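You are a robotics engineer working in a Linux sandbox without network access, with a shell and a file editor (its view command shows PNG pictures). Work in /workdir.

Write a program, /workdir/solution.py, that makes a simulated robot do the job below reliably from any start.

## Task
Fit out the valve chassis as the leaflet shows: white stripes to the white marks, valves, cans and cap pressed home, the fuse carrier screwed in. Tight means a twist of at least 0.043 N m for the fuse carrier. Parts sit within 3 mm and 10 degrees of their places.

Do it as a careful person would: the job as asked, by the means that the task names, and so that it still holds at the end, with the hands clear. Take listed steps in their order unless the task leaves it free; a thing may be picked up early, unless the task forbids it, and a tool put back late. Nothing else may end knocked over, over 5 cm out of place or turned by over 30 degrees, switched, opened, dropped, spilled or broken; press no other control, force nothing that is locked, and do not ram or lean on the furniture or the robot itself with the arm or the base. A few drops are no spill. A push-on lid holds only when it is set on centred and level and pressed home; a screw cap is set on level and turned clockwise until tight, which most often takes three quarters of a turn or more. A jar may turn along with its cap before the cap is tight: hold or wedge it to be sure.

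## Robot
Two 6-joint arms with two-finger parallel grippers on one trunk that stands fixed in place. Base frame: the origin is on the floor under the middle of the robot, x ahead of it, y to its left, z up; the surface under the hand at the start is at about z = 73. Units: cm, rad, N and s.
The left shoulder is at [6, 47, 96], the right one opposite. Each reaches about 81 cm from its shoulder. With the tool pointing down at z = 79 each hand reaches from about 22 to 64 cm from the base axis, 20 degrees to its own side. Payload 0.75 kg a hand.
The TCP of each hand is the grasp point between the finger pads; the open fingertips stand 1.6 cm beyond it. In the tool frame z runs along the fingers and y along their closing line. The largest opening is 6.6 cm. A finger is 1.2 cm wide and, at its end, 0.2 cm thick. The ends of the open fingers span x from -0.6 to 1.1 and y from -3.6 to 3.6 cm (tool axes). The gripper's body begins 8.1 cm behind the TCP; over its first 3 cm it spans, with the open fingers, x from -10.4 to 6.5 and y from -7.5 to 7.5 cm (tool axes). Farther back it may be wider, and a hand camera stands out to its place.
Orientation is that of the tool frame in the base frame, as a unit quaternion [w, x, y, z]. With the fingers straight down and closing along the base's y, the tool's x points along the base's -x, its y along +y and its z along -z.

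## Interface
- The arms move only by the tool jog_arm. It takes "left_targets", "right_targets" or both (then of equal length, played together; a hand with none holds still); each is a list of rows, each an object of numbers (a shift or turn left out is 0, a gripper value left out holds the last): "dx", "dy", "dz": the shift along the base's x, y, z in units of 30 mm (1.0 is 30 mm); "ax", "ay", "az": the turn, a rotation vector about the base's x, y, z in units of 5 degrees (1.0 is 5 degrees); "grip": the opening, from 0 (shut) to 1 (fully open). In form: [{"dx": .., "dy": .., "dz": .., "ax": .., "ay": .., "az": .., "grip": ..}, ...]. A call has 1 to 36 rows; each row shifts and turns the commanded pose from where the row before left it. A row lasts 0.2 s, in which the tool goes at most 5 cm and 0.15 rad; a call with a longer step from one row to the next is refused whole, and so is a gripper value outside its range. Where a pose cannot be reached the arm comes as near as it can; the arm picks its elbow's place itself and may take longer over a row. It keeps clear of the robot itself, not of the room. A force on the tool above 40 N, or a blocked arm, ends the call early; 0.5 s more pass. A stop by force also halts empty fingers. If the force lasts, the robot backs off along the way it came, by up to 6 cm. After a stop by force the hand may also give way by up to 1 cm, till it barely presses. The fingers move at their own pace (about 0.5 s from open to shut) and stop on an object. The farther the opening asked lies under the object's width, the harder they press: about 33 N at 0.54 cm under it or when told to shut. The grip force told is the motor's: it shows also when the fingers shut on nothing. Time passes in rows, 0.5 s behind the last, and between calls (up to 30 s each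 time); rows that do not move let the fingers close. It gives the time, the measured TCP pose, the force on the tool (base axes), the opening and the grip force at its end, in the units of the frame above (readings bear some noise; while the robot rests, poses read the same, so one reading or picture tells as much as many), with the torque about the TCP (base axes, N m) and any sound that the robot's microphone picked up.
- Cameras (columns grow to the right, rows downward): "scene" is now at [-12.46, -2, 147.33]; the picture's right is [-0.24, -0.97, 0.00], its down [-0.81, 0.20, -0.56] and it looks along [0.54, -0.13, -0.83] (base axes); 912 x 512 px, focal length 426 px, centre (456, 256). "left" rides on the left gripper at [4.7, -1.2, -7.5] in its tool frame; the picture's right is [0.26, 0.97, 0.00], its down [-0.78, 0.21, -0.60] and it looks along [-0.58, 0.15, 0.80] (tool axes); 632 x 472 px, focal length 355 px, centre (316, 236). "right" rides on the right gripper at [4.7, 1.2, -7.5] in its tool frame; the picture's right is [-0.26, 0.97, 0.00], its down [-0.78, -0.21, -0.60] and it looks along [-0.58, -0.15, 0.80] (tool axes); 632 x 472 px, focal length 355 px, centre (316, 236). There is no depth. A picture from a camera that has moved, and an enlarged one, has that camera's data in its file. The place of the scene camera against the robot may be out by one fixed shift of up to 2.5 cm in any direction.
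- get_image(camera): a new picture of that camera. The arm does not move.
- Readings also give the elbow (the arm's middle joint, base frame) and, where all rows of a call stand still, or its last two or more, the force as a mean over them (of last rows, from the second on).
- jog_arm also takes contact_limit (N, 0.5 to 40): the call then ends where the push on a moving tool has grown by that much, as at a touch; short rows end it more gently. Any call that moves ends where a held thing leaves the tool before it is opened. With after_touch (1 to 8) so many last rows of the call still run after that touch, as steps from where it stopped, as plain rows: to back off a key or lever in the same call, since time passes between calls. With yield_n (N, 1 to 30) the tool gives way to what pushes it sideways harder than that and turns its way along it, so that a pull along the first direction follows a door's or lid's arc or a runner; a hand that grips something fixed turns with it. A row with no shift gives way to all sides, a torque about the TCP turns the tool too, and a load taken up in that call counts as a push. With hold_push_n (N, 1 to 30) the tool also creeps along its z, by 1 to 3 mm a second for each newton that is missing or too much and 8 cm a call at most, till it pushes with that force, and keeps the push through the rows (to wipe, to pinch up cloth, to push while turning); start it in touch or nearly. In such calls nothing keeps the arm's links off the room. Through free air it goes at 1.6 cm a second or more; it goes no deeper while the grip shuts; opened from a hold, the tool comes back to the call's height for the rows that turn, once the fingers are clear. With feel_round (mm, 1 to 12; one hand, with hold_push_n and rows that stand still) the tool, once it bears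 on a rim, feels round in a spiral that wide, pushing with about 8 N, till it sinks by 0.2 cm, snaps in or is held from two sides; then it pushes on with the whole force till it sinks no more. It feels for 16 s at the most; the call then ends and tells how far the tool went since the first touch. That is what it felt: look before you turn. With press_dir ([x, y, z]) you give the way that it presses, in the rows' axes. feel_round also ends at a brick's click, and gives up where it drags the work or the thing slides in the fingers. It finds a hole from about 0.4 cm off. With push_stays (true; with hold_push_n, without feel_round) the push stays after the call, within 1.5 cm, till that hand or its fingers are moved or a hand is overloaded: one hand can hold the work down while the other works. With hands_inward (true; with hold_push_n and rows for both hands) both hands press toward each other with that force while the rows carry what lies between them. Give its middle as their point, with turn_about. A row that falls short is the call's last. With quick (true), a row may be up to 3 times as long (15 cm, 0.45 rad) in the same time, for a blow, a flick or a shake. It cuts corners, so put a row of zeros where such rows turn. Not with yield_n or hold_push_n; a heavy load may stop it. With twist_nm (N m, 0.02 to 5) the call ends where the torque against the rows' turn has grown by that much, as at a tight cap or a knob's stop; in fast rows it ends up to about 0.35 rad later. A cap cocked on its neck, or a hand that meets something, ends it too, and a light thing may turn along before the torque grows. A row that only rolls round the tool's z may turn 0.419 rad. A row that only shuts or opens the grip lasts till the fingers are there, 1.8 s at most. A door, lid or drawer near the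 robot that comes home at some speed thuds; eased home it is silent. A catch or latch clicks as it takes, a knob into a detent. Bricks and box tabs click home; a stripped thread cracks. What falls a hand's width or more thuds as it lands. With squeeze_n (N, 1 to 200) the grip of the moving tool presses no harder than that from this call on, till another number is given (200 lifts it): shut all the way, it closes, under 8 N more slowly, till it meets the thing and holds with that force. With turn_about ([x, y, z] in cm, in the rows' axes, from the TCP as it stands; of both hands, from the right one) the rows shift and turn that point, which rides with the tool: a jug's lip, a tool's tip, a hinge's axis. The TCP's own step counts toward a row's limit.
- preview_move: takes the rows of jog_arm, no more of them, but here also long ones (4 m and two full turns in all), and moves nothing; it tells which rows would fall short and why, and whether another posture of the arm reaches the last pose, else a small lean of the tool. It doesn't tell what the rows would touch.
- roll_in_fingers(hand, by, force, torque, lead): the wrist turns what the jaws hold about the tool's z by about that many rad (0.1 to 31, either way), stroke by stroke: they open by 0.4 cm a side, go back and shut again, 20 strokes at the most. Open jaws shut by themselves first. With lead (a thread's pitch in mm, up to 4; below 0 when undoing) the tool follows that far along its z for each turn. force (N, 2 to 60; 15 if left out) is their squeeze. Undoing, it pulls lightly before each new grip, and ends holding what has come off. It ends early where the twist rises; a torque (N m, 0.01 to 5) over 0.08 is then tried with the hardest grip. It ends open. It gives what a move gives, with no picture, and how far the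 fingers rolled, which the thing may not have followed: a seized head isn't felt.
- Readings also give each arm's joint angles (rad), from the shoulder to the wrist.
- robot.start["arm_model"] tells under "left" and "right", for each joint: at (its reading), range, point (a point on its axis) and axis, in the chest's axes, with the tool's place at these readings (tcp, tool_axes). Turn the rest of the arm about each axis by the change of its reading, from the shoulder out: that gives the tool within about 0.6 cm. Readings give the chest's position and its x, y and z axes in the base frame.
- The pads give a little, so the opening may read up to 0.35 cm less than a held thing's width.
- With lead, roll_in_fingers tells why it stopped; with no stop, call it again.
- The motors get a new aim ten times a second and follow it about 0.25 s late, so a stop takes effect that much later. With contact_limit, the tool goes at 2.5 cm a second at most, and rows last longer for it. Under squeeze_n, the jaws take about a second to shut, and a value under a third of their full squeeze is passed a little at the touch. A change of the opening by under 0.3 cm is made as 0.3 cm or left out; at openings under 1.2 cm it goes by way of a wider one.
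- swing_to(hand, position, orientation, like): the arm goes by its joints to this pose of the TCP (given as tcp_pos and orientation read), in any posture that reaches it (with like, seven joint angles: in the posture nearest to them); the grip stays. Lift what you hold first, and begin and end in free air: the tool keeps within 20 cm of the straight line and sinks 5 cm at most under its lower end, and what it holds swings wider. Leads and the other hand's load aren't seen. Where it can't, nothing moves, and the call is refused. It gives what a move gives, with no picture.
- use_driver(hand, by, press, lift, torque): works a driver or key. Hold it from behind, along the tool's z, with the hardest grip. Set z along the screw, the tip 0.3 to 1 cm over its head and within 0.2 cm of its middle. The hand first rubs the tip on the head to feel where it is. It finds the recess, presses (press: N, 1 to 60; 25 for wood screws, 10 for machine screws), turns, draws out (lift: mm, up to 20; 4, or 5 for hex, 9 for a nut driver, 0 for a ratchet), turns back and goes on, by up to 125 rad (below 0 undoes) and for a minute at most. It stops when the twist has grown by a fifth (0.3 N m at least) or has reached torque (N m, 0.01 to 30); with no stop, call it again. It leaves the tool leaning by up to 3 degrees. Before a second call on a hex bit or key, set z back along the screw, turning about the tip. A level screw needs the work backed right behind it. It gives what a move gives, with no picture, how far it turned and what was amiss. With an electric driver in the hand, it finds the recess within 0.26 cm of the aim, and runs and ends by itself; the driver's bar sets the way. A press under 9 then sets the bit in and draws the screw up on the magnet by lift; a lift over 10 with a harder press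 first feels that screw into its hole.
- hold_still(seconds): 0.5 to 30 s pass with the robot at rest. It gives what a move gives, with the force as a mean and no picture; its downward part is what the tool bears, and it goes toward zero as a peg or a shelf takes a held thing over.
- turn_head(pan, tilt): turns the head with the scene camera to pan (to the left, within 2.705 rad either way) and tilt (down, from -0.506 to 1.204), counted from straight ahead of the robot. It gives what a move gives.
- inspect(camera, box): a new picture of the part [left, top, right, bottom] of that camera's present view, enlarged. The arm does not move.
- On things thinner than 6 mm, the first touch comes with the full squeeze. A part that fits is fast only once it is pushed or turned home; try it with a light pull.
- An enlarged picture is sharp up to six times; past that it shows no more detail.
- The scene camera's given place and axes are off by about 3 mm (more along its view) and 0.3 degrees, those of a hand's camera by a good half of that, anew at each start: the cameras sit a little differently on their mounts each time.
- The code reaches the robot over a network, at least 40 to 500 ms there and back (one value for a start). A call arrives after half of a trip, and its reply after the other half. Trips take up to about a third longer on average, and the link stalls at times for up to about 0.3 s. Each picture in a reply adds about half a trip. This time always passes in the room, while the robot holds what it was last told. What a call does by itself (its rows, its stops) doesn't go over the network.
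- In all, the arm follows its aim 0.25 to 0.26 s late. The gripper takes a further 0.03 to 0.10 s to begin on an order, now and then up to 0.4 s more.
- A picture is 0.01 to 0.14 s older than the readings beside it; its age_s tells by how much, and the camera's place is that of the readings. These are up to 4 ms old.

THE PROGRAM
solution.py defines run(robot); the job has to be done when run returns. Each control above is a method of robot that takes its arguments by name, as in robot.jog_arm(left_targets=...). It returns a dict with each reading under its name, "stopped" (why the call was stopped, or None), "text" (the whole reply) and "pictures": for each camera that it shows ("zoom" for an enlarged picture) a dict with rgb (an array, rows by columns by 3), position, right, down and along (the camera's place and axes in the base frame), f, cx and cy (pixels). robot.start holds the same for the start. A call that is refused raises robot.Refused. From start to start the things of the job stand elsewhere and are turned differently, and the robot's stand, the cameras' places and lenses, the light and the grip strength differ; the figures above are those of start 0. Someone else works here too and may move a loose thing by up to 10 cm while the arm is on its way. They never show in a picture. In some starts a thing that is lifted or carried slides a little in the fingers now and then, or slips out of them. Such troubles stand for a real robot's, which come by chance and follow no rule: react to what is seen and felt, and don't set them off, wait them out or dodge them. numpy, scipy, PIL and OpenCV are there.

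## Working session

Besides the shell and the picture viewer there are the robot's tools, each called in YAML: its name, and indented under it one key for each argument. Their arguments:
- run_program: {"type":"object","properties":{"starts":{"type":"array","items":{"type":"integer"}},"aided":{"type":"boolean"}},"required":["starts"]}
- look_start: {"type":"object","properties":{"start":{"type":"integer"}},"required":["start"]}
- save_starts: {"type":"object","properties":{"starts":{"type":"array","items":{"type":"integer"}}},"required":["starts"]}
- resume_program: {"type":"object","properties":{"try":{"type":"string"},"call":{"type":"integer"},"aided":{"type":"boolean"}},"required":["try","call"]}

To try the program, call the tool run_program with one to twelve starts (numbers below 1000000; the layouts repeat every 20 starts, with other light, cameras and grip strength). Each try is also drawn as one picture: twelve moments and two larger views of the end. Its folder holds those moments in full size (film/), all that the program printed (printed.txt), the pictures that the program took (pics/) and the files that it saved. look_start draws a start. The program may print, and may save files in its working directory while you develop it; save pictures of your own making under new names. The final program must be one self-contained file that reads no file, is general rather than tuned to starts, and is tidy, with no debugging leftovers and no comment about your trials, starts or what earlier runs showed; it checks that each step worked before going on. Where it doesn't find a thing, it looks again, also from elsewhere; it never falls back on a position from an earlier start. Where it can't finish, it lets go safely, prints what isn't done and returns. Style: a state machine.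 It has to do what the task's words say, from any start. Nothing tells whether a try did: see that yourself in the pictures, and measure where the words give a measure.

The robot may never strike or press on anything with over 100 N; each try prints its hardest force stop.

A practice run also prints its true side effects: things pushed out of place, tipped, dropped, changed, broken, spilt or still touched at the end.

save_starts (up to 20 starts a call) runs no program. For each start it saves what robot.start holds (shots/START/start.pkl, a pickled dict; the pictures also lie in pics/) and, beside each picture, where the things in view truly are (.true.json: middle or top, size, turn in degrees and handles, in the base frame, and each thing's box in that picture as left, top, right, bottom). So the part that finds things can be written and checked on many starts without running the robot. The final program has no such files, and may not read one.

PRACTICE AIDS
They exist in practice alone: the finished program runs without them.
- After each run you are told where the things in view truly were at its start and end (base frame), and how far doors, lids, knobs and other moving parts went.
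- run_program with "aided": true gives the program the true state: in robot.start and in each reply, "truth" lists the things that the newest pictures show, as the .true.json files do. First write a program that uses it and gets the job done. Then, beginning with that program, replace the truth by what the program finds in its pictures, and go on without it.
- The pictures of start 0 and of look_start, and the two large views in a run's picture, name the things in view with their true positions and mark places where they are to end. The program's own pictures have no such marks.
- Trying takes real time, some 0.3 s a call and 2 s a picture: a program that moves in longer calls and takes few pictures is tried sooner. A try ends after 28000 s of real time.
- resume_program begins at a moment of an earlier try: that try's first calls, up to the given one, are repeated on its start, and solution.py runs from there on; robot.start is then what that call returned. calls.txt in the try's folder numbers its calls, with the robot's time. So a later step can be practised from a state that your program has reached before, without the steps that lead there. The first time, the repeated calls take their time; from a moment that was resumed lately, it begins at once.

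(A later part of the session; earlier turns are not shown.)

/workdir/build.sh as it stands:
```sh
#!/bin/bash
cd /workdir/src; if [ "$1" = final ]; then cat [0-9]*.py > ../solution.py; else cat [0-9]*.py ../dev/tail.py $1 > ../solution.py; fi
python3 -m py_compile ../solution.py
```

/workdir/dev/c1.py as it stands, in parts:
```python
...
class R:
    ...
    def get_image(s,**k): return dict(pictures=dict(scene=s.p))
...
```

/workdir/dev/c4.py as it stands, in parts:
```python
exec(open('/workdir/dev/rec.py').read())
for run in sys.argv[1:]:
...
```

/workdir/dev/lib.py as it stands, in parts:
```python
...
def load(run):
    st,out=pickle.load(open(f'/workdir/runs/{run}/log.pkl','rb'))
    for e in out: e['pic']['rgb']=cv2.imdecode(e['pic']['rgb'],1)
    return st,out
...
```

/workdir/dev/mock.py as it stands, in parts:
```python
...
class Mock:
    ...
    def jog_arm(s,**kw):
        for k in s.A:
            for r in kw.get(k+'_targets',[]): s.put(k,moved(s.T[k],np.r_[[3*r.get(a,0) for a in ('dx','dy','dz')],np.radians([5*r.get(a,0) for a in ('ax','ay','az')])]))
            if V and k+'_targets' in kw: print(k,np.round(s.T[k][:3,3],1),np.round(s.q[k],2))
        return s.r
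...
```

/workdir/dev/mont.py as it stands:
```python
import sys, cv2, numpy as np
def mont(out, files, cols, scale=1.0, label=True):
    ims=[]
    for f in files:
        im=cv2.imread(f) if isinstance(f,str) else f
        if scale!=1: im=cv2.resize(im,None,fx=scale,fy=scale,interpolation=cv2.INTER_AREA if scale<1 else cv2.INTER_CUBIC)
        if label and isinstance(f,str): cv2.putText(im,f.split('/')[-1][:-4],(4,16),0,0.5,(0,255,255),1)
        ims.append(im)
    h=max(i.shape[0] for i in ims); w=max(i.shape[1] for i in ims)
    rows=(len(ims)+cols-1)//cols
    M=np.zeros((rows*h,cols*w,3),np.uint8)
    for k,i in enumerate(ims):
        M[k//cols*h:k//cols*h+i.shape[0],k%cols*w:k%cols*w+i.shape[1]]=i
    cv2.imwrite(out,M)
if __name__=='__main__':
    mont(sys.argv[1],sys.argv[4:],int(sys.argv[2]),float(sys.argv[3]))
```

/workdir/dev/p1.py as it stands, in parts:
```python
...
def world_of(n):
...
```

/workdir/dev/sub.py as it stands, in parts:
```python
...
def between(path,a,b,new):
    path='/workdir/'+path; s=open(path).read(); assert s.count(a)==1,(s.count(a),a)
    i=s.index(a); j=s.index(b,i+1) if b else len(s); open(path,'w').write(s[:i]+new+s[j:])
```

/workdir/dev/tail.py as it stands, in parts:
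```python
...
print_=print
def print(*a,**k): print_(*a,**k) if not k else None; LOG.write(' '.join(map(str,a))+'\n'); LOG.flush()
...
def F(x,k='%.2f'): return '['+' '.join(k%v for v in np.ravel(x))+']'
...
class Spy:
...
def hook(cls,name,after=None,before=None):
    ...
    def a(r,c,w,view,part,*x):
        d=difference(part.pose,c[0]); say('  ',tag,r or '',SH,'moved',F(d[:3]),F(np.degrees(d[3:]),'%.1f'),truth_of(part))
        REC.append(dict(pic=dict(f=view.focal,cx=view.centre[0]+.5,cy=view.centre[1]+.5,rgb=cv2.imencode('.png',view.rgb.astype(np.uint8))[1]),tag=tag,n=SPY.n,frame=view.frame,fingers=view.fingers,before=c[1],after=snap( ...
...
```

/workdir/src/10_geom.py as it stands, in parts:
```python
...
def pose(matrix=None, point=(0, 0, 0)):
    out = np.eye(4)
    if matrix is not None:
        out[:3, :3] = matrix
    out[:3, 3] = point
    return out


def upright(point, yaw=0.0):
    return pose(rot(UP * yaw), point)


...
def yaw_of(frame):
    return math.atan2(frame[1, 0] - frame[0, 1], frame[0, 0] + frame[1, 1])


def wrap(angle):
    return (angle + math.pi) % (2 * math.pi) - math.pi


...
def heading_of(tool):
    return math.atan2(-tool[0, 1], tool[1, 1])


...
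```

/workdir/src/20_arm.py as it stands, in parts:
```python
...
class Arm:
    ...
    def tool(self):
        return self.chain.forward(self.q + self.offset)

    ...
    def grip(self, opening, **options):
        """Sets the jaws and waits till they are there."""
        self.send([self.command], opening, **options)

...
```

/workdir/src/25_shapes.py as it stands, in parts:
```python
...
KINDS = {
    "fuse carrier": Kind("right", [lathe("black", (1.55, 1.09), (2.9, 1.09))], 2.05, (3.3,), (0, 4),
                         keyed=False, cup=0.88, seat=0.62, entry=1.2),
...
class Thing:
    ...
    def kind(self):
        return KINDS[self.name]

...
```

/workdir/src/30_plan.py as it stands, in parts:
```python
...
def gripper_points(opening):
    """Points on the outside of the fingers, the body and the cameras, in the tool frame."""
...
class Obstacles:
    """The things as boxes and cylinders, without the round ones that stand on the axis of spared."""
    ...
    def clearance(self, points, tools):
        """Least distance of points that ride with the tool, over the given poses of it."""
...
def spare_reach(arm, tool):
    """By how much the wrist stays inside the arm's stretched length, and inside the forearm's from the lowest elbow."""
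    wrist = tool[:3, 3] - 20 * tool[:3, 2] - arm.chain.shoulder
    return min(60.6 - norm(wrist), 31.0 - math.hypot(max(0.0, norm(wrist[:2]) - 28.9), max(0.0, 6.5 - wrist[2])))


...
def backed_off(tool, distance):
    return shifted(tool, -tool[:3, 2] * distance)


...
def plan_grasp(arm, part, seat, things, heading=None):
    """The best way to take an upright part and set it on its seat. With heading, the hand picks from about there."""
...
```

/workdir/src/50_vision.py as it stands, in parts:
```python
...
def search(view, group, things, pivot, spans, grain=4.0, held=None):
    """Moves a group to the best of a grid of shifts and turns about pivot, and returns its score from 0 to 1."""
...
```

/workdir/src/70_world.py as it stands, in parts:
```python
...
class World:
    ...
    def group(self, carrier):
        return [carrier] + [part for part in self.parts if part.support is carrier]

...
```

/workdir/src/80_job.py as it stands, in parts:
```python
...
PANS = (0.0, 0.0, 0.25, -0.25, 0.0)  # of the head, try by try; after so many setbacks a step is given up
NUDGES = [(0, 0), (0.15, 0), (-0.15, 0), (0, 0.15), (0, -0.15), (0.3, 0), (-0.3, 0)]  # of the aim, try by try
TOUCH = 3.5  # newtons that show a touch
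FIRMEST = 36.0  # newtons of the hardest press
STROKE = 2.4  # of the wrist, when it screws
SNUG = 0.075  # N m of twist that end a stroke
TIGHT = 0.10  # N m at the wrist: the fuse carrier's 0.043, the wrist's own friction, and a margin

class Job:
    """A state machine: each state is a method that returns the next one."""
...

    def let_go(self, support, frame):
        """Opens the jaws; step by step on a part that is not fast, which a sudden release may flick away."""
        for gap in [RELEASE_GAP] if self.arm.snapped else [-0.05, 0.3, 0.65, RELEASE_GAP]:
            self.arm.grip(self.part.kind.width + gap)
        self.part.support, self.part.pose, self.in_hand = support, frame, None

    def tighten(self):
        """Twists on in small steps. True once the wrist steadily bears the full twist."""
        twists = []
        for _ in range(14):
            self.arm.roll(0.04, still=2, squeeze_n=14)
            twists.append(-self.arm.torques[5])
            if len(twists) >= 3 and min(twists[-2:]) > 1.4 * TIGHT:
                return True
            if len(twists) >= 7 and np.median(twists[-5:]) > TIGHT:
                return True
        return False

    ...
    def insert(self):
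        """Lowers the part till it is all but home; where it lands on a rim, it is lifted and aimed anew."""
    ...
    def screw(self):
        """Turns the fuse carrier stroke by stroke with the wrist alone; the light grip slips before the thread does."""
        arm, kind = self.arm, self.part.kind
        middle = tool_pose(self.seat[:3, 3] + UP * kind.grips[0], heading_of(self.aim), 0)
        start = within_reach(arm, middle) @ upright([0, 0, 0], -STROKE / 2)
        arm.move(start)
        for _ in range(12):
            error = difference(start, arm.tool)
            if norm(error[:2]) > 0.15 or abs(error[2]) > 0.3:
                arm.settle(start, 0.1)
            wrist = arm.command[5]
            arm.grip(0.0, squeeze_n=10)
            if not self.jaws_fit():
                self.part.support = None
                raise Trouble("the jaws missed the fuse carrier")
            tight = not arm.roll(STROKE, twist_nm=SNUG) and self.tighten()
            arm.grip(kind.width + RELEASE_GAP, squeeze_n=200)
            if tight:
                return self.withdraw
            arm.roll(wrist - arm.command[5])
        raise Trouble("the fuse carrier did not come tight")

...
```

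resume_program:
  try: "027_start137"
  call: 85
  aided: true

```text
start 137: the program ran to its end; ended at 161 s after 1 calls; force stops 0; side effects: vc fuse is still touched; picture: runs/029_start137/film.png
truly, at the start (base frame, cm): fuse carrier middle [59.8, -26.5, 75.3], turned 105.0 degrees; black valve middle [64.5, 18.1, 79.2], turned -102.0 degrees; green valve middle [60.9, 23.9, 78.4], turned -42.0 degrees; plug-in capacitor middle [66.1, -24.8, 78.3], turned -40.0 degrees; white top cap middle [39.9, 20.9, 73.8], turned 95.0 degrees; red valve middle [51.5, 17.3, 77.6], turned -62.0 degrees; red valve middle [54.3, 23.5, 77.6], turned -127.0 degrees; red valve middle [58.0, 17.7, 77.6], turned -77.0 degrees; screening can middle [54.9, -34.0, 77.7], turned 105.0 degrees; screening can middle [61.4, -32.3, 77.7], turned 105.0 degrees; screening can middle [67.9, -30.6, 77.7], turned 105.0 degrees; brown valve middle [53.6, -28.2, 78.1], turned -105.0 degrees; small valve stand middle [60.6, -29.4, 74.2], turned -75.0 degrees; valve chassis middle [52.3, -3.0, 76.7], turned -90.0 degrees
truly, at the end (base frame, cm): fuse carrier middle [52.2, -9.4, 78.5], turned 74.0 degrees; black valve middle [64.5, 18.1, 79.2], turned -102.0 degrees; green valve middle [60.9, 23.9, 78.4], turned -42.0 degrees; plug-in capacitor middle [66.1, -24.8, 78.3], turned -40.0 degrees; white top cap middle [39.9, 20.9, 73.8], turned 95.0 degrees; red valve middle [51.5, 17.3, 77.6], turned -62.0 degrees; red valve middle [54.3, 23.5, 77.6], turned -127.0 degrees; red valve middle [58.0, 17.7, 77.6], turned -77.0 degrees; screening can middle [54.9, -34.0, 77.7], turned 105.0 degrees; screening can middle [61.4, -32.3, 77.7], turned 105.0 degrees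; screening can middle [67.9, -30.6, 77.7], turned 105.0 degrees; brown valve middle [53.6, -28.2, 78.1], turned -105.0 degrees; valve chassis middle [52.3, -3.0, 76.7], turned -90.0 degrees; small valve stand middle [60.6, -29.4, 74.2], turned -75.0 degrees; leaflet middle [83.3, -5.8, 86.3], turned -91.0 degrees; scrap tray middle [51.8, 49.0, 74.2], turned -90.0 degrees
[51.6, -9.24, 80.36] 1.87 [1.3, 3.0, 3.5]
[{'name': 'fuse carrier', 'centre': [52.2, -9.4, 78.5], 'size': [2.2, 2.2, 2.9], 'yaw': 74.0, 'tilt': 16, 'foot_top_z': [76.7, 80.3]}]
```

```bash
cd /workdir; python3 - <<'E'
import cv2,numpy as np,glob
ims=[cv2.imread(sorted(glob.glob(f'runs/{r}_start137/pics/*right.png'))[-1]) for r in ('029','028')]
cv2.imwrite('/tmp/o.png',np.hstack([cv2.resize(i[40:300,170:470],None,fx=2,fy=2,interpolation=cv2.INTER_CUBIC) for i in ims]))
E
```

```text
(no output)
```

View /tmp/o.png

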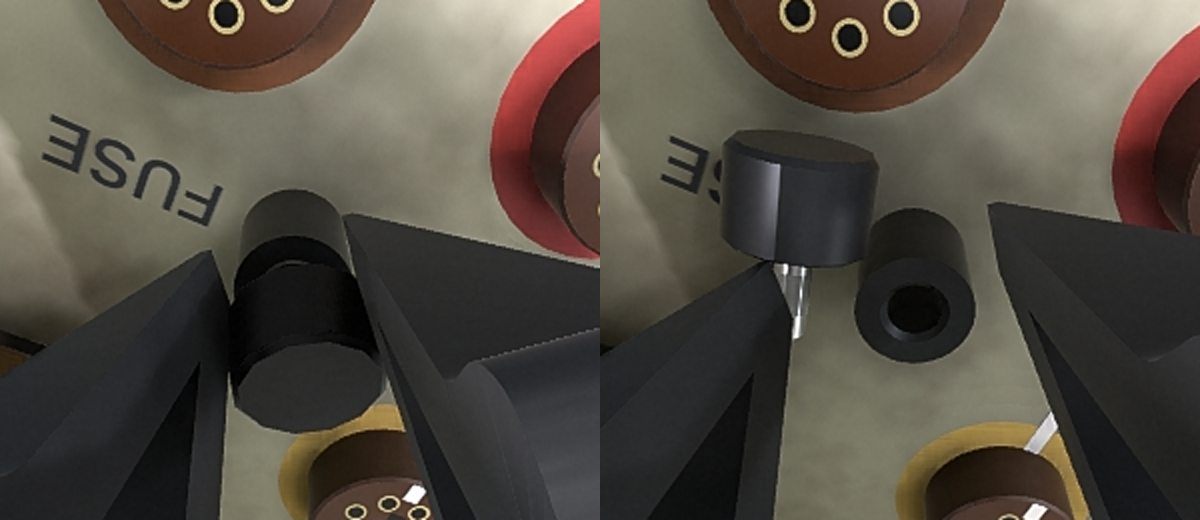

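resume_program:
  try: "027_start137"
  call: 48
  aided: true

```text
start 137: the program ran to its end; ended at 107 s after 1 calls; force stops 0; side effects: vc fuse is still touched; picture: runs/030_start137/film.png
truly, at the start (base frame, cm): fuse carrier middle [59.8, -26.5, 75.3], turned 105.0 degrees; black valve middle [64.5, 18.1, 79.2], turned -102.0 degrees; green valve middle [60.9, 23.9, 78.4], turned -42.0 degrees; plug-in capacitor middle [66.1, -24.8, 78.3], turned -40.0 degrees; white top cap middle [39.9, 20.9, 73.8], turned 95.0 degrees; red valve middle [51.5, 17.3, 77.6], turned -62.0 degrees; red valve middle [54.3, 23.5, 77.6], turned -127.0 degrees; red valve middle [58.0, 17.7, 77.6], turned -77.0 degrees; screening can middle [54.9, -34.0, 77.7], turned 105.0 degrees; screening can middle [61.4, -32.3, 77.7], turned 105.0 degrees; screening can middle [67.9, -30.6, 77.7], turned 105.0 degrees; brown valve middle [53.6, -28.2, 78.1], turned -105.0 degrees; small valve stand middle [60.6, -29.4, 74.2], turned -75.0 degrees; valve chassis middle [52.3, -3.0, 76.7], turned -90.0 degrees
truly, at the end (base frame, cm): fuse carrier middle [52.1, -9.5, 81.6], turned 44.0 degrees; black valve middle [64.5, 18.1, 79.2], turned -102.0 degrees; green valve middle [60.9, 23.9, 78.4], turned -42.0 degrees; plug-in capacitor middle [66.1, -24.8, 78.3], turned -40.0 degrees; white top cap middle [39.9, 20.9, 73.8], turned 95.0 degrees; red valve middle [51.5, 17.3, 77.6], turned -62.0 degrees; red valve middle [54.3, 23.5, 77.6], turned -127.0 degrees; red valve middle [58.0, 17.7, 77.6], turned -77.0 degrees; screening can middle [54.9, -34.0, 77.7], turned 105.0 degrees; screening can middle [61.4, -32.3, 77.7], turned 105.0 degrees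; screening can middle [67.9, -30.6, 77.7], turned 105.0 degrees; brown valve middle [53.6, -28.2, 78.1], turned -105.0 degrees; valve chassis middle [52.3, -3.0, 76.7], turned -90.0 degrees; small valve stand middle [60.6, -29.4, 74.2], turned -75.0 degrees; leaflet middle [83.3, -5.8, 86.3], turned -91.0 degrees; scrap tray middle [51.8, 49.0, 74.2], turned -90.0 degrees
[51.7, -9.08, 83.54] 2.04 [3.1, 2.3, 0.4]
[{'name': 'fuse carrier', 'centre': [52.1, -9.5, 81.6], 'size': [2.2, 2.2, 2.9], 'yaw': 44.0, 'tilt': 0, 'foot_top_z': [80.1, 83.0]}]
```

resume_program:
  try: "027_start137"
  call: 71
  aided: true

```text
start 137: the program ran to its end; ended at 141 s after 1 calls; force stops 0; side effects: vc fuse is still touched; picture: runs/031_start137/film.png
truly, at the start (base frame, cm): fuse carrier middle [59.8, -26.5, 75.3], turned 105.0 degrees; black valve middle [64.5, 18.1, 79.2], turned -102.0 degrees; green valve middle [60.9, 23.9, 78.4], turned -42.0 degrees; plug-in capacitor middle [66.1, -24.8, 78.3], turned -40.0 degrees; white top cap middle [39.9, 20.9, 73.8], turned 95.0 degrees; red valve middle [51.5, 17.3, 77.6], turned -62.0 degrees; red valve middle [54.3, 23.5, 77.6], turned -127.0 degrees; red valve middle [58.0, 17.7, 77.6], turned -77.0 degrees; screening can middle [54.9, -34.0, 77.7], turned 105.0 degrees; screening can middle [61.4, -32.3, 77.7], turned 105.0 degrees; screening can middle [67.9, -30.6, 77.7], turned 105.0 degrees; brown valve middle [53.6, -28.2, 78.1], turned -105.0 degrees; small valve stand middle [60.6, -29.4, 74.2], turned -75.0 degrees; valve chassis middle [52.3, -3.0, 76.7], turned -90.0 degrees
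truly, at the end (base frame, cm): fuse carrier middle [52.2, -9.6, 81.5], turned 44.0 degrees; black valve middle [64.5, 18.1, 79.2], turned -102.0 degrees; green valve middle [60.9, 23.9, 78.4], turned -42.0 degrees; plug-in capacitor middle [66.1, -24.8, 78.3], turned -40.0 degrees; white top cap middle [39.9, 20.9, 73.8], turned 95.0 degrees; red valve middle [51.5, 17.3, 77.6], turned -62.0 degrees; red valve middle [54.3, 23.5, 77.6], turned -127.0 degrees; red valve middle [58.0, 17.7, 77.6], turned -77.0 degrees; screening can middle [54.9, -34.0, 77.7], turned 105.0 degrees; screening can middle [61.4, -32.3, 77.7], turned 105.0 degrees; screening can middle [67.9, -30.6, 77.7], turned 105.0 degrees; brown valve middle [53.6, -28.2, 78.1], turned -105.0 degrees; valve chassis middle [52.3, -3.0, 76.7], turned -90.0 degrees; small valve stand middle [60.6, -29.4, 74.2], turned -75.0 degrees; leaflet middle [83.3, -5.8, 86.3], turned -91.0 degrees; scrap tray middle [51.8, 49.0, 74.2], turned -90.0 degrees
[51.87, -9.2, 83.52] 2.04 [1.8, 1.2, 0.4]
[{'name': 'fuse carrier', 'centre': [52.2, -9.6, 81.5], 'size': [2.2, 2.2, 2.9], 'yaw': 44.0, 'tilt': 0, 'foot_top_z': [80.1, 83.0]}]
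```

resume_program:
  try: "027_start137"
  call: 80
  aided: true

```text
start 137: the program ran to its end; ended at 154 s after 1 calls; force stops 0; side effects: vc fuse is still touched; picture: runs/032_start137/film.png
truly, at the start (base frame, cm): fuse carrier middle [59.8, -26.5, 75.3], turned 105.0 degrees; black valve middle [64.5, 18.1, 79.2], turned -102.0 degrees; green valve middle [60.9, 23.9, 78.4], turned -42.0 degrees; plug-in capacitor middle [66.1, -24.8, 78.3], turned -40.0 degrees; white top cap middle [39.9, 20.9, 73.8], turned 95.0 degrees; red valve middle [51.5, 17.3, 77.6], turned -62.0 degrees; red valve middle [54.3, 23.5, 77.6], turned -127.0 degrees; red valve middle [58.0, 17.7, 77.6], turned -77.0 degrees; screening can middle [54.9, -34.0, 77.7], turned 105.0 degrees; screening can middle [61.4, -32.3, 77.7], turned 105.0 degrees; screening can middle [67.9, -30.6, 77.7], turned 105.0 degrees; brown valve middle [53.6, -28.2, 78.1], turned -105.0 degrees; small valve stand middle [60.6, -29.4, 74.2], turned -75.0 degrees; valve chassis middle [52.3, -3.0, 76.7], turned -90.0 degrees
truly, at the end (base frame, cm): fuse carrier middle [52.2, -9.4, 78.5], turned 74.0 degrees; black valve middle [64.5, 18.1, 79.2], turned -102.0 degrees; green valve middle [60.9, 23.9, 78.4], turned -42.0 degrees; plug-in capacitor middle [66.1, -24.8, 78.3], turned -40.0 degrees; white top cap middle [39.9, 20.9, 73.8], turned 95.0 degrees; red valve middle [51.5, 17.3, 77.6], turned -62.0 degrees; red valve middle [54.3, 23.5, 77.6], turned -127.0 degrees; red valve middle [58.0, 17.7, 77.6], turned -77.0 degrees; screening can middle [54.9, -34.0, 77.7], turned 105.0 degrees; screening can middle [61.4, -32.3, 77.7], turned 105.0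 degrees; screening can middle [67.9, -30.6, 77.7], turned 105.0 degrees; brown valve middle [53.6, -28.2, 78.1], turned -105.0 degrees; valve chassis middle [52.3, -3.0, 76.7], turned -90.0 degrees; small valve stand middle [60.6, -29.4, 74.2], turned -75.0 degrees; leaflet middle [83.3, -5.8, 86.3], turned -91.0 degrees; scrap tray middle [51.8, 49.0, 74.2], turned -90.0 degrees
[51.59, -9.25, 80.38] 1.87 [1.9, 1.9, 2.7]
[{'name': 'fuse carrier', 'centre': [52.2, -9.4, 78.5], 'size': [2.2, 2.2, 2.9], 'yaw': 74.0, 'tilt': 17, 'foot_top_z': [76.7, 80.3]}]
```

```bash
cd /workdir; python3 - <<'E'
import glob,re
n=0
for f in sorted(glob.glob('runs/02[3567]_*/log.txt')):
    L=open(f).read().split('\n'); segs=[];cur=[]
    for l in L:
        if l.startswith('take'): cur=[]; segs.append(cur)
        cur.append(l)
    for s in segs:
        k=sum(l.startswith('insert') for l in s); n+=1
        if k>1 and not any('Setback' in l for l in s):
            print(f.split('/')[1],s[0].split('#')[0])
            for i,l in enumerate(s):
                if l.startswith('insert'): print('    ',s[i+1].strip(),'|',s[i+2].strip(),'|',s[i+3].strip()[:60])
print(n)
E
python3 - <<'E'
import glob,re,numpy as np,collections
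S=collections.defaultdict(list)
for f in sorted(glob.glob('/workdir/runs/02[3567]_*/log.txt')):
    L=open(f).read().split('\n'); t=None
    for i,l in enumerate(L):
        if l.strip().startswith('plan'): t=l.split()[-1]
        if l.startswith('insert') and 'settle' in L[i+1]:
            w=L[i+1].split(); e=np.array(re.search(r'\[(.*?)\]',L[i+1]).group(1).split(),float)
            S[l.split('#')[0][7:]+t].append([int(w[1]),np.hypot(*e[:2]),abs(e[2])])
for k,v in sorted(S.items()): v=np.array(v); print('%-20s n%3d calls %.1f xy mean %.2f max %.2f  z max %.2f'%(k,len(v),v[:,0].mean(),v[:,1].mean(),v[:,1].max(),v[:,2].max()))
E
```

```text
023_start60 take can 
     settle 4 [-0.03 -0.03 -0.27] [0 0 -1] | lower 15 [0.08 0.05 1.40] [-0 -1 5] | bear 1 [0.03 0.01 -0.02] [-0 1 12] False
     settle 4 [0.11 0.06 0.35] [-2 -2 -1] | lower 21 [0.01 0.02 0.18] [-10 -10 4] | push_home can #453 t=786 [48.51 0.59 82.64] F [-10 -10 4] op
023_start79 take white cap 
     settle 4 [-0.17 -0.03 -0.47] [5 -4 1] | lower 3 [-0.03 -0.00 0.61] [-2 1 10] | bear 0 [0.00 0.00 0.00] [-2 1 10] False
     settle 1 [0.01 0.02 0.13] [3 -3 -0] | lower 1 [-0.08 0.01 0.81] [-0 1 5] | bear 1 [-0.12 0.12 -0.29] [1 -1 1] False
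025_start90 take can 
     settle 4 [-0.16 -0.04 -0.43] [3 4 -0] | lower 8 [0.11 0.13 3.52] [-2 -3 4] | bear 1 [-0.01 -0.00 -0.01] [2 3 12] False
     settle 4 [-0.15 0.12 -0.15] [-2 -2 -1] | lower 14 [-0.03 0.04 0.14] [-10 -11 5] | push_home can #449 t=912 [48.34 7.36 83.95] F [-10 -11 5] op
026_start105 take can 
     settle 4 [0.02 0.05 -0.21] [-2 -1 -1] | lower 14 [0.01 0.04 1.47] [-0 1 4] | bear 2 [-0.02 -0.00 0.00] [1 1 10] False
     settle 4 [0.10 0.10 0.06] [2 4 1] | lower 12 [-0.00 0.06 1.45] [-2 -3 4] | bear 1 [-0.30 -0.32 -1.29] [-0 -0 2] False
026_start117 take can 
     settle 4 [0.05 -0.21 -1.44] [5 6 -0] | lower 9 [-0.06 0.10 1.70] [-2 -2 4] | bear 1 [-0.01 -0.26 -0.11] [-1 -2 10] False
     settle 4 [0.02 -0.02 0.42] [-2 -3 -1] | lower 15 [-0.07 0.14 1.44] [-8 -8 5] | bear 1 [-0.15 -0.24 -1.04] [2 2 2] False
026_start117 take can 
     settle 2 [0.00 0.00 -0.11] [3 4 -0] | lower 16 [0.01 0.05 1.42] [-0 -0 5] | bear 2 [0.07 -0.01 -0.02] [1 2 13] False
     settle 4 [0.01 -0.01 0.21] [-1 -1 -0] | lower 10 [0.01 0.11 3.43] [-1 -2 5] | bear 1 [-0.16 -0.36 -1.10] [1 2 5] False
027_start127 take green valve 
     settle 4 [0.18 -0.00 0.49] [3 -2 0] | lower 10 [0.12 -0.11 1.45] [0 -0 6] | bear 1 [-0.01 0.02 0.00] [3 -3 9] False
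     settle 4 [-0.14 0.01 -0.11] [3 -3 -1] | lower 2 [0.09 -0.07 1.46] [-0 1 7] | bear 1 [-0.03 -0.02 0.01] [1 -2 9] False
     settle 1 [0.06 0.02 0.20] [-2 3 -1] | lower 7 [0.01 -0.07 0.17] [-3 2 10] | push_home green valve #181 t=352 [57.53 0.81 83.23] F [-3 2 
470
black valve t25      n 37 calls 2.8 xy mean 0.07 max 0.33  z max 0.63
black valve t35      n  2 calls 1.0 xy mean 0.05 max 0.07  z max 0.19
brown valve t25      n 34 calls 3.1 xy mean 0.07 max 0.27  z max 0.28
can t25              n 74 calls 3.1 xy mean 0.08 max 0.25  z max 0.52
can t30              n  8 calls 3.8 xy mean 0.14 max 0.24  z max 1.44
can t35              n 31 calls 3.3 xy mean 0.07 max 0.21  z max 0.59
capacitor t25        n 39 calls 3.2 xy mean 0.08 max 0.25  z max 0.40
fuse carrier t0      n 25 calls 3.0 xy mean 0.09 max 0.30  z max 0.90
fuse carrier t4      n 18 calls 2.7 xy mean 0.05 max 0.14  z max 0.32
green valve t30      n 27 calls 2.9 xy mean 0.07 max 0.14  z max 0.98
green valve t35      n 14 calls 2.6 xy mean 0.10 max 0.29  z max 0.49
red valve t25        n 94 calls 2.8 xy mean 0.07 max 0.24  z max 0.60
red valve t30        n 20 calls 2.9 xy mean 0.06 max 0.15  z max 0.45
white cap t20        n 34 calls 3.1 xy mean 0.08 max 0.18  z max 0.60
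white cap t25        n  5 calls 3.4 xy mean 0.07 max 0.14  z max 0.29
```

```bash
cd /workdir; cat > dev/p2.py <<'E'
from p1 import *
import lib, dataclasses
for tilts,grips in (((4,),(3.3,)),((10,),(3.3,)),((15,),(3.3,)),((20,),(3.3,)),((25,),(3.3,)),((10,),(2.8,)),((15,),(2.8,)),((20,),(2.8,)),((25,),(2.8,))):
    lib.KINDS['fuse carrier']=dataclasses.replace(lib.KINDS['fuse carrier'],tilts=tilts,grips=grips); out=[]
    for n in range(20):
        j=world_of(n); w=j.world; part=[p for p in w.parts if p.name=='fuse carrier'][0]; arm=j.arms['right']; seat=w.chassis.pose@upright([*HOLDER,part.kind.seat]); oth=[t for t in w.things if t is not part]
        try: g=plan_grasp(arm,part,seat,w.things)
        except Trouble: out.append([12,0,0,0,0,0,0]); continue
        c1=Obstacles(oth,part.pose).clearance(gripper_points(part.kind.width+PICK_GAP),[g.pick,backed_off(g.pick,2.5)]); c2=Obstacles(oth,seat).clearance(gripper_points(part.kind.width+RELEASE_GAP),[g.place])
        out.append([g.cost,c1,c2,spare_reach(arm,g.pick),spare_reach(arm,g.place),math.degrees(wrap(heading_of(g.pick)-yaw_of(w.stands['right'].pose))),math.degrees(heading_of(g.place))])
    out=np.array(out); print(tilts,grips,'min',out.min(0),'max',out.max(0),flush=True)
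E
cd dev; python3 p2.py
```

```text
(4,) (3.3,) min [  1.5    0.6    1.32   0.63   1.82 -94.16  39.03] max [ 2.86  0.8   1.32 16.36  1.89 95.6  39.08]
(10,) (3.3,) min [ 1.67  0.62  1.43  1.65  3.87 78.36 39.03] max [ 2.67  0.76  1.43 18.13  3.93 98.44 39.08]
(15,) (3.3,) min [  1.61   0.61   1.53   1.45   5.53 -88.51  39.03] max [ 2.76  0.78  1.53 18.98  5.59 91.11 39.08]
(20,) (3.3,) min [  1.76   0.2    1.58   1.17   7.11 -90.49  39.03] max [ 7.07  0.8   1.58 19.85  7.17 90.42 39.08]
(25,) (3.3,) min [  1.69   0.05   1.61   0.79   8.6  -90.49  39.03] max [ 8.93  0.87  1.61 20.43  8.66 92.42 39.08]
(10,) (2.8,) min [  1.83   0.59   1.2    1.55   3.82 -80.49  39.03] max [ 2.88  0.71  1.2  17.91  3.88 98.44 39.08]
(15,) (2.8,) min [  2.31   0.34   1.27   1.35   5.47 -90.49  39.03] max [ 5.42  0.73  1.27 18.72  5.53 89.62 39.08]
(20,) (2.8,) min [  1.91  -0.07   1.36   0.62   7.04 -90.49  39.03] max [10.67  0.77  1.36 20.    7.1  95.6  39.08]
(25,) (2.8,) min [  2.85  -0.13   1.45   1.95   8.5  -90.12  39.03] max [11.75  0.67  1.45 20.09  8.56 94.42 39.08]
```

```bash
cd /workdir; cat > solution.py <<'E'
def run(robot):
    def show(tag,r):
        p=robot.get_image(camera='right')
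        t=[t for t in p.get('truth',[]) if 'fuse' in t['name']]
        print(tag,r['right_tcp_pos'],r['right_opening'],r['right_grip_force'],r['right_force'],t and (t[0]['centre'],t[0]['tilt'],t[0]['yaw']))
    for n in (16,8,4,2,1):
        show(n,robot.jog_arm(right_targets=[dict(grip=0)],squeeze_n=n))
    for w in (2.0,2.35,2.7,3.05):
        show(w,robot.jog_arm(right_targets=[dict(grip=w/6.6)]))
E
```

```text
(no output)
```

resume_program:
  try: "027_start137"
  call: 85
  aided: true

```text
start 137: the program ran to its end; ended at 172 s after 18 calls; force stops 0; side effects: none; picture: runs/033_start137/film.png
truly, at the start (base frame, cm): fuse carrier middle [59.8, -26.5, 75.3], turned 105.0 degrees; black valve middle [64.5, 18.1, 79.2], turned -102.0 degrees; green valve middle [60.9, 23.9, 78.4], turned -42.0 degrees; plug-in capacitor middle [66.1, -24.8, 78.3], turned -40.0 degrees; white top cap middle [39.9, 20.9, 73.8], turned 95.0 degrees; red valve middle [51.5, 17.3, 77.6], turned -62.0 degrees; red valve middle [54.3, 23.5, 77.6], turned -127.0 degrees; red valve middle [58.0, 17.7, 77.6], turned -77.0 degrees; screening can middle [54.9, -34.0, 77.7], turned 105.0 degrees; screening can middle [61.4, -32.3, 77.7], turned 105.0 degrees; screening can middle [67.9, -30.6, 77.7], turned 105.0 degrees; brown valve middle [53.6, -28.2, 78.1], turned -105.0 degrees; small valve stand middle [60.6, -29.4, 74.2], turned -75.0 degrees; valve chassis middle [52.3, -3.0, 76.7], turned -90.0 degrees
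truly, at the end (base frame, cm): fuse carrier middle [52.3, -9.6, 78.5], turned 66.0 degrees; black valve middle [64.5, 18.1, 79.2], turned -102.0 degrees; green valve middle [60.9, 23.9, 78.4], turned -42.0 degrees; plug-in capacitor middle [66.1, -24.8, 78.3], turned -40.0 degrees; white top cap middle [39.9, 20.9, 73.8], turned 95.0 degrees; red valve middle [51.5, 17.3, 77.6], turned -62.0 degrees; red valve middle [54.3, 23.5, 77.6], turned -127.0 degrees; red valve middle [58.0, 17.7, 77.6], turned -77.0 degrees; screening can middle [54.9, -34.0, 77.7], turned 105.0 degrees; screening can middle [61.4, -32.3, 77.7], turned 105.0 degrees; screening can middle [67.9, -30.6, 77.7], turned 105.0 degrees; brown valve middle [53.6, -28.2, 78.1], turned -105.0 degrees; valve chassis middle [52.3, -3.0, 76.7], turned -90.0 degrees; small valve stand middle [60.6, -29.4, 74.2], turned -75.0 degrees; leaflet middle [83.3, -5.8, 86.3], turned -91.0 degrees; scrap tray middle [51.8, 49.0, 74.2], turned -90.0 degrees
16 [51.59, -9.25, 80.36] 1.9 17.2 [2.0, 1.5, 3.1] ([52.2, -9.4, 78.5], 16, 74.0)
8 [51.58, -9.26, 80.36] 1.97 8.3 [2.0, 2.8, 1.8] ([52.2, -9.4, 78.5], 16, 74.0)
4 [51.58, -9.27, 80.36] 2.01 4.1 [3.8, 3.0, 2.5] ([52.2, -9.4, 78.5], 16, 74.0)
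2 [51.58, -9.27, 80.36] 2.01 4.1 [2.7, 3.4, 1.5] ([52.2, -9.4, 78.5], 16, 74.0)
1 [51.58, -9.36, 80.33] 2.01 2.9 [-1.9, -1.3, 0.0] ([52.3, -9.5, 78.5], 13, 73.0)
2.0 [51.63, -9.4, 80.34] 2.01 0.8 [0.6, -0.1, 0.2] ([52.3, -9.6, 78.5], 12, 70.0)
2.35 [51.61, -9.45, 80.34] 2.31 0.1 [3.0, 2.1, -0.1] ([52.3, -9.6, 78.5], 14, 66.0)
2.7 [51.63, -9.49, 80.27] 2.72 0.2 [1.1, 1.2, -0.4] ([52.3, -9.6, 78.5], 14, 66.0)
3.05 [51.65, -9.51, 80.27] 3.03 0.1 [1.6, 0.4, -0.7] ([52.3, -9.6, 78.5], 14, 66.0)
```

```bash
cd /workdir; python3 - <<'E'
import sys; sys.path.insert(0,'/workdir/dev'); from sub import *
between('src/80_job.py','    def let_go(','    def tighten(','''    def let_go(self, support, frame):
        """Opens the jaws; little by little on a part that is not fast, which a sudden release may flick away."""
        arm, width = self.arm, self.part.kind.width
        if not arm.snapped:
            for squeeze in (14, 6, 3, 1):
                arm.grip(0.0, squeeze_n=squeeze)
            arm.grip(width + 0.3)
        arm.grip(width + RELEASE_GAP, squeeze_n=200)
        self.part.support, self.part.pose, self.in_hand = support, frame, None

''')
sub('src/80_job.py',
("NUDGES = [(0, 0), (0.15, 0), (-0.15, 0), (0, 0.15), (0, -0.15), (0.3, 0), (-0.3, 0)]","NUDGES = [(0, 0), (0, 0), (-0.15, 0), (0.15, 0), (0, 0.15), (0, -0.15), (-0.3, 0), (0.3, 0)]"),
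("STROKE = 2.4  # of the wrist, when it screws\n","STROKE = 2.4  # of the wrist, when it screws\nSCREW_GRIP = 3.3  # height of the TCP above the fuse carrier's foot meanwhile\n"),
("UP * kind.grips[0], heading_of(self.aim), 0)","UP * SCREW_GRIP, heading_of(self.aim), 0)"))
sub('src/25_shapes.py',("2.05, (3.3,), (0, 4),","2.05, (3.0, 3.3), (12, 8),"))
E
awk 'length>120' src/*.py
cat > dev/res137.py <<'E'
# ======== resume test
def run(robot):
    global SPY,JOB
    st=pickle.load(open('/workdir/shots/17/start.pkl','rb'))
    class W:
        def __getattr__(s,k): return getattr(robot,k)
    w=W(); w.start={**st,**{k:v for k,v in robot.start.items() if k!='pictures'}}
    SPY=Spy(w); j=JOB=Job(SPY); a=j.arm=j.arms['right']; a.offset=np.radians([-0.09,0.38,-0.09,-2.57,2.35,1.80])
    a.lag=np.array([[-6,-34,-12,-5,-5,-2],[2,-7,1,3,0,3]])/1e3; a.command=a.q+a.lag.mean(0)
    j.world.chassis.pose=upright([52.08,-3.83,76.42]); j.part=[p for p in j.world.parts if p.name=='fuse carrier'][0]; j.aim=a.tool
    def show(tag):
        t=[t for t in robot.get_image(camera='right')['truth'] if 'fuse' in t['name']]; print_(tag,F(a.tool[:3,3]),a.opening,t and (t[0]['centre'],t[0]['tilt'],t[0]['yaw']))
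    hook(Arm,'grip',lambda r,c,a,x,**k:show('grip %.2f %s'%(x,k)))
    j.let_go(j.world.chassis,j.seat); print_(j.screw())
E
./build.sh ../dev/res137.py
```

```text
(no output)
```

resume_program:
  try: "027_start137"
  call: 85
  aided: true

```text
start 137: the program ran to its end; ended at 257 s after 65 calls; force stops 0; side effects: none; picture: runs/034_start137/film.png
truly, at the start (base frame, cm): fuse carrier middle [59.8, -26.5, 75.3], turned 105.0 degrees; black valve middle [64.5, 18.1, 79.2], turned -102.0 degrees; green valve middle [60.9, 23.9, 78.4], turned -42.0 degrees; plug-in capacitor middle [66.1, -24.8, 78.3], turned -40.0 degrees; white top cap middle [39.9, 20.9, 73.8], turned 95.0 degrees; red valve middle [51.5, 17.3, 77.6], turned -62.0 degrees; red valve middle [54.3, 23.5, 77.6], turned -127.0 degrees; red valve middle [58.0, 17.7, 77.6], turned -77.0 degrees; screening can middle [54.9, -34.0, 77.7], turned 105.0 degrees; screening can middle [61.4, -32.3, 77.7], turned 105.0 degrees; screening can middle [67.9, -30.6, 77.7], turned 105.0 degrees; brown valve middle [53.6, -28.2, 78.1], turned -105.0 degrees; small valve stand middle [60.6, -29.4, 74.2], turned -75.0 degrees; valve chassis middle [52.3, -3.0, 76.7], turned -90.0 degrees
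truly, at the end (base frame, cm): fuse carrier middle [52.1, -9.6, 78.2], turned 91.0 degrees; black valve middle [64.5, 18.1, 79.2], turned -102.0 degrees; green valve middle [60.9, 23.9, 78.4], turned -42.0 degrees; plug-in capacitor middle [66.1, -24.8, 78.3], turned -40.0 degrees; white top cap middle [39.9, 20.9, 73.8], turned 95.0 degrees; red valve middle [51.5, 17.3, 77.6], turned -62.0 degrees; red valve middle [54.3, 23.5, 77.6], turned -127.0 degrees; red valve middle [58.0, 17.7, 77.6], turned -77.0 degrees; screening can middle [54.9, -34.0, 77.7], turned 105.0 degrees; screening can middle [61.4, -32.3, 77.7], turned 105.0 degrees; screening can middle [67.9, -30.6, 77.7], turned 105.0 degrees; brown valve middle [53.6, -28.2, 78.1], turned -105.0 degrees; valve chassis middle [52.3, -3.0, 76.7], turned -90.0 degrees; small valve stand middle [60.6, -29.4, 74.2], turned -75.0 degrees; leaflet middle [83.3, -5.8, 86.3], turned -91.0 degrees; scrap tray middle [51.8, 49.0, 74.2], turned -90.0 degrees
grip 0.00 {'squeeze_n': 14} [51.49 -10.59 79.98] 1.9 ([52.2, -9.4, 78.5], 16, 74.0)
grip 0.00 {'squeeze_n': 6} [51.49 -10.59 79.98] 1.97 ([52.2, -9.4, 78.5], 16, 74.0)
grip 0.00 {'squeeze_n': 3} [51.49 -10.59 79.98] 2.01 ([52.2, -9.4, 78.5], 16, 74.0)
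grip 0.00 {'squeeze_n': 1} [51.49 -10.59 79.99] 2.01 ([52.2, -9.4, 78.5], 16, 74.0)
grip 2.35 {} [51.53 -10.81 80.10] 2.41 ([52.2, -9.5, 78.5], 16, 74.0)
grip 3.05 {'squeeze_n': 200} [51.63 -10.80 80.10] 3.09 ([52.2, -9.5, 78.5], 16, 74.0)
grip 0.00 {'squeeze_n': 10} [51.80 -10.60 80.13] 2.07 ([52.1, -9.6, 78.5], 0, 91.0)
grip 3.05 {'squeeze_n': 200} [51.80 -10.55 80.09] 3.06 ([52.1, -9.6, 78.4], 0, -45.0)
grip 0.00 {'squeeze_n': 10} [51.76 -10.42 80.39] 2.07 ([52.1, -9.6, 78.4], 0, -52.0)
grip 3.05 {'squeeze_n': 200} [51.84 -10.41 80.37] 3.09 ([52.1, -9.6, 78.4], 0, 170.0)
grip 0.00 {'squeeze_n': 10} [51.80 -10.52 80.43] 2.11 ([52.1, -9.6, 78.4], 0, 170.0)
grip 3.05 {'squeeze_n': 200} [51.94 -10.41 80.59] 3.03 ([52.1, -9.6, 78.3], 0, 34.0)
grip 0.00 {'squeeze_n': 10} [51.71 -10.44 80.24] 2.07 ([52.1, -9.6, 78.3], 0, 33.0)
grip 3.05 {'squeeze_n': 200} [51.86 -10.36 80.22] 3.06 ([52.1, -9.6, 78.2], 0, -104.0)
grip 0.00 {'squeeze_n': 10} [51.77 -10.38 80.09] 2.11 ([52.1, -9.6, 78.2], 0, -108.0)
grip 3.05 {'squeeze_n': 200} [51.82 -10.50 80.28] 2.99 ([52.1, -9.6, 78.2], 0, 116.0)
grip 0.00 {'squeeze_n': 10} [51.77 -10.45 80.23] 2.07 ([52.1, -9.6, 78.2], 0, 116.0)
grip 3.05 {'squeeze_n': 200} [51.74 -10.47 80.25] 3.06 ([52.1, -9.6, 78.2], 0, 91.0)
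<bound method hook.<locals>.g of <<run_path>.Job object at 0x7f3f77cb46e0>>
```

```bash
cd /workdir; ./build.sh && rm -rf bak/src_035 && cp -r src bak/src_035 && python3 dev/p1.py -1 0 9 17 18 4 | grep fuse
```

```text
0 fuse carrier  2.09 grip 3.0 t12 h  63 h  39 clear 0.67 1.31 reach 6.8 4.5
9 fuse carrier  2.44 grip 3.0 t12 h 112 h  39 clear 0.71 1.31 reach 3.7 4.6
17 fuse carrier  2.65 grip 3.0 t12 h 111 h  39 clear 0.68 1.31 reach 1.5 4.5
18 fuse carrier  2.42 grip 3.0 t12 h 105 h  39 clear 0.72 1.31 reach 0.6 4.5
4 fuse carrier  2.32 grip 3.0 t12 h  70 h  39 clear 0.64 1.31 reach 17.8 4.5
```

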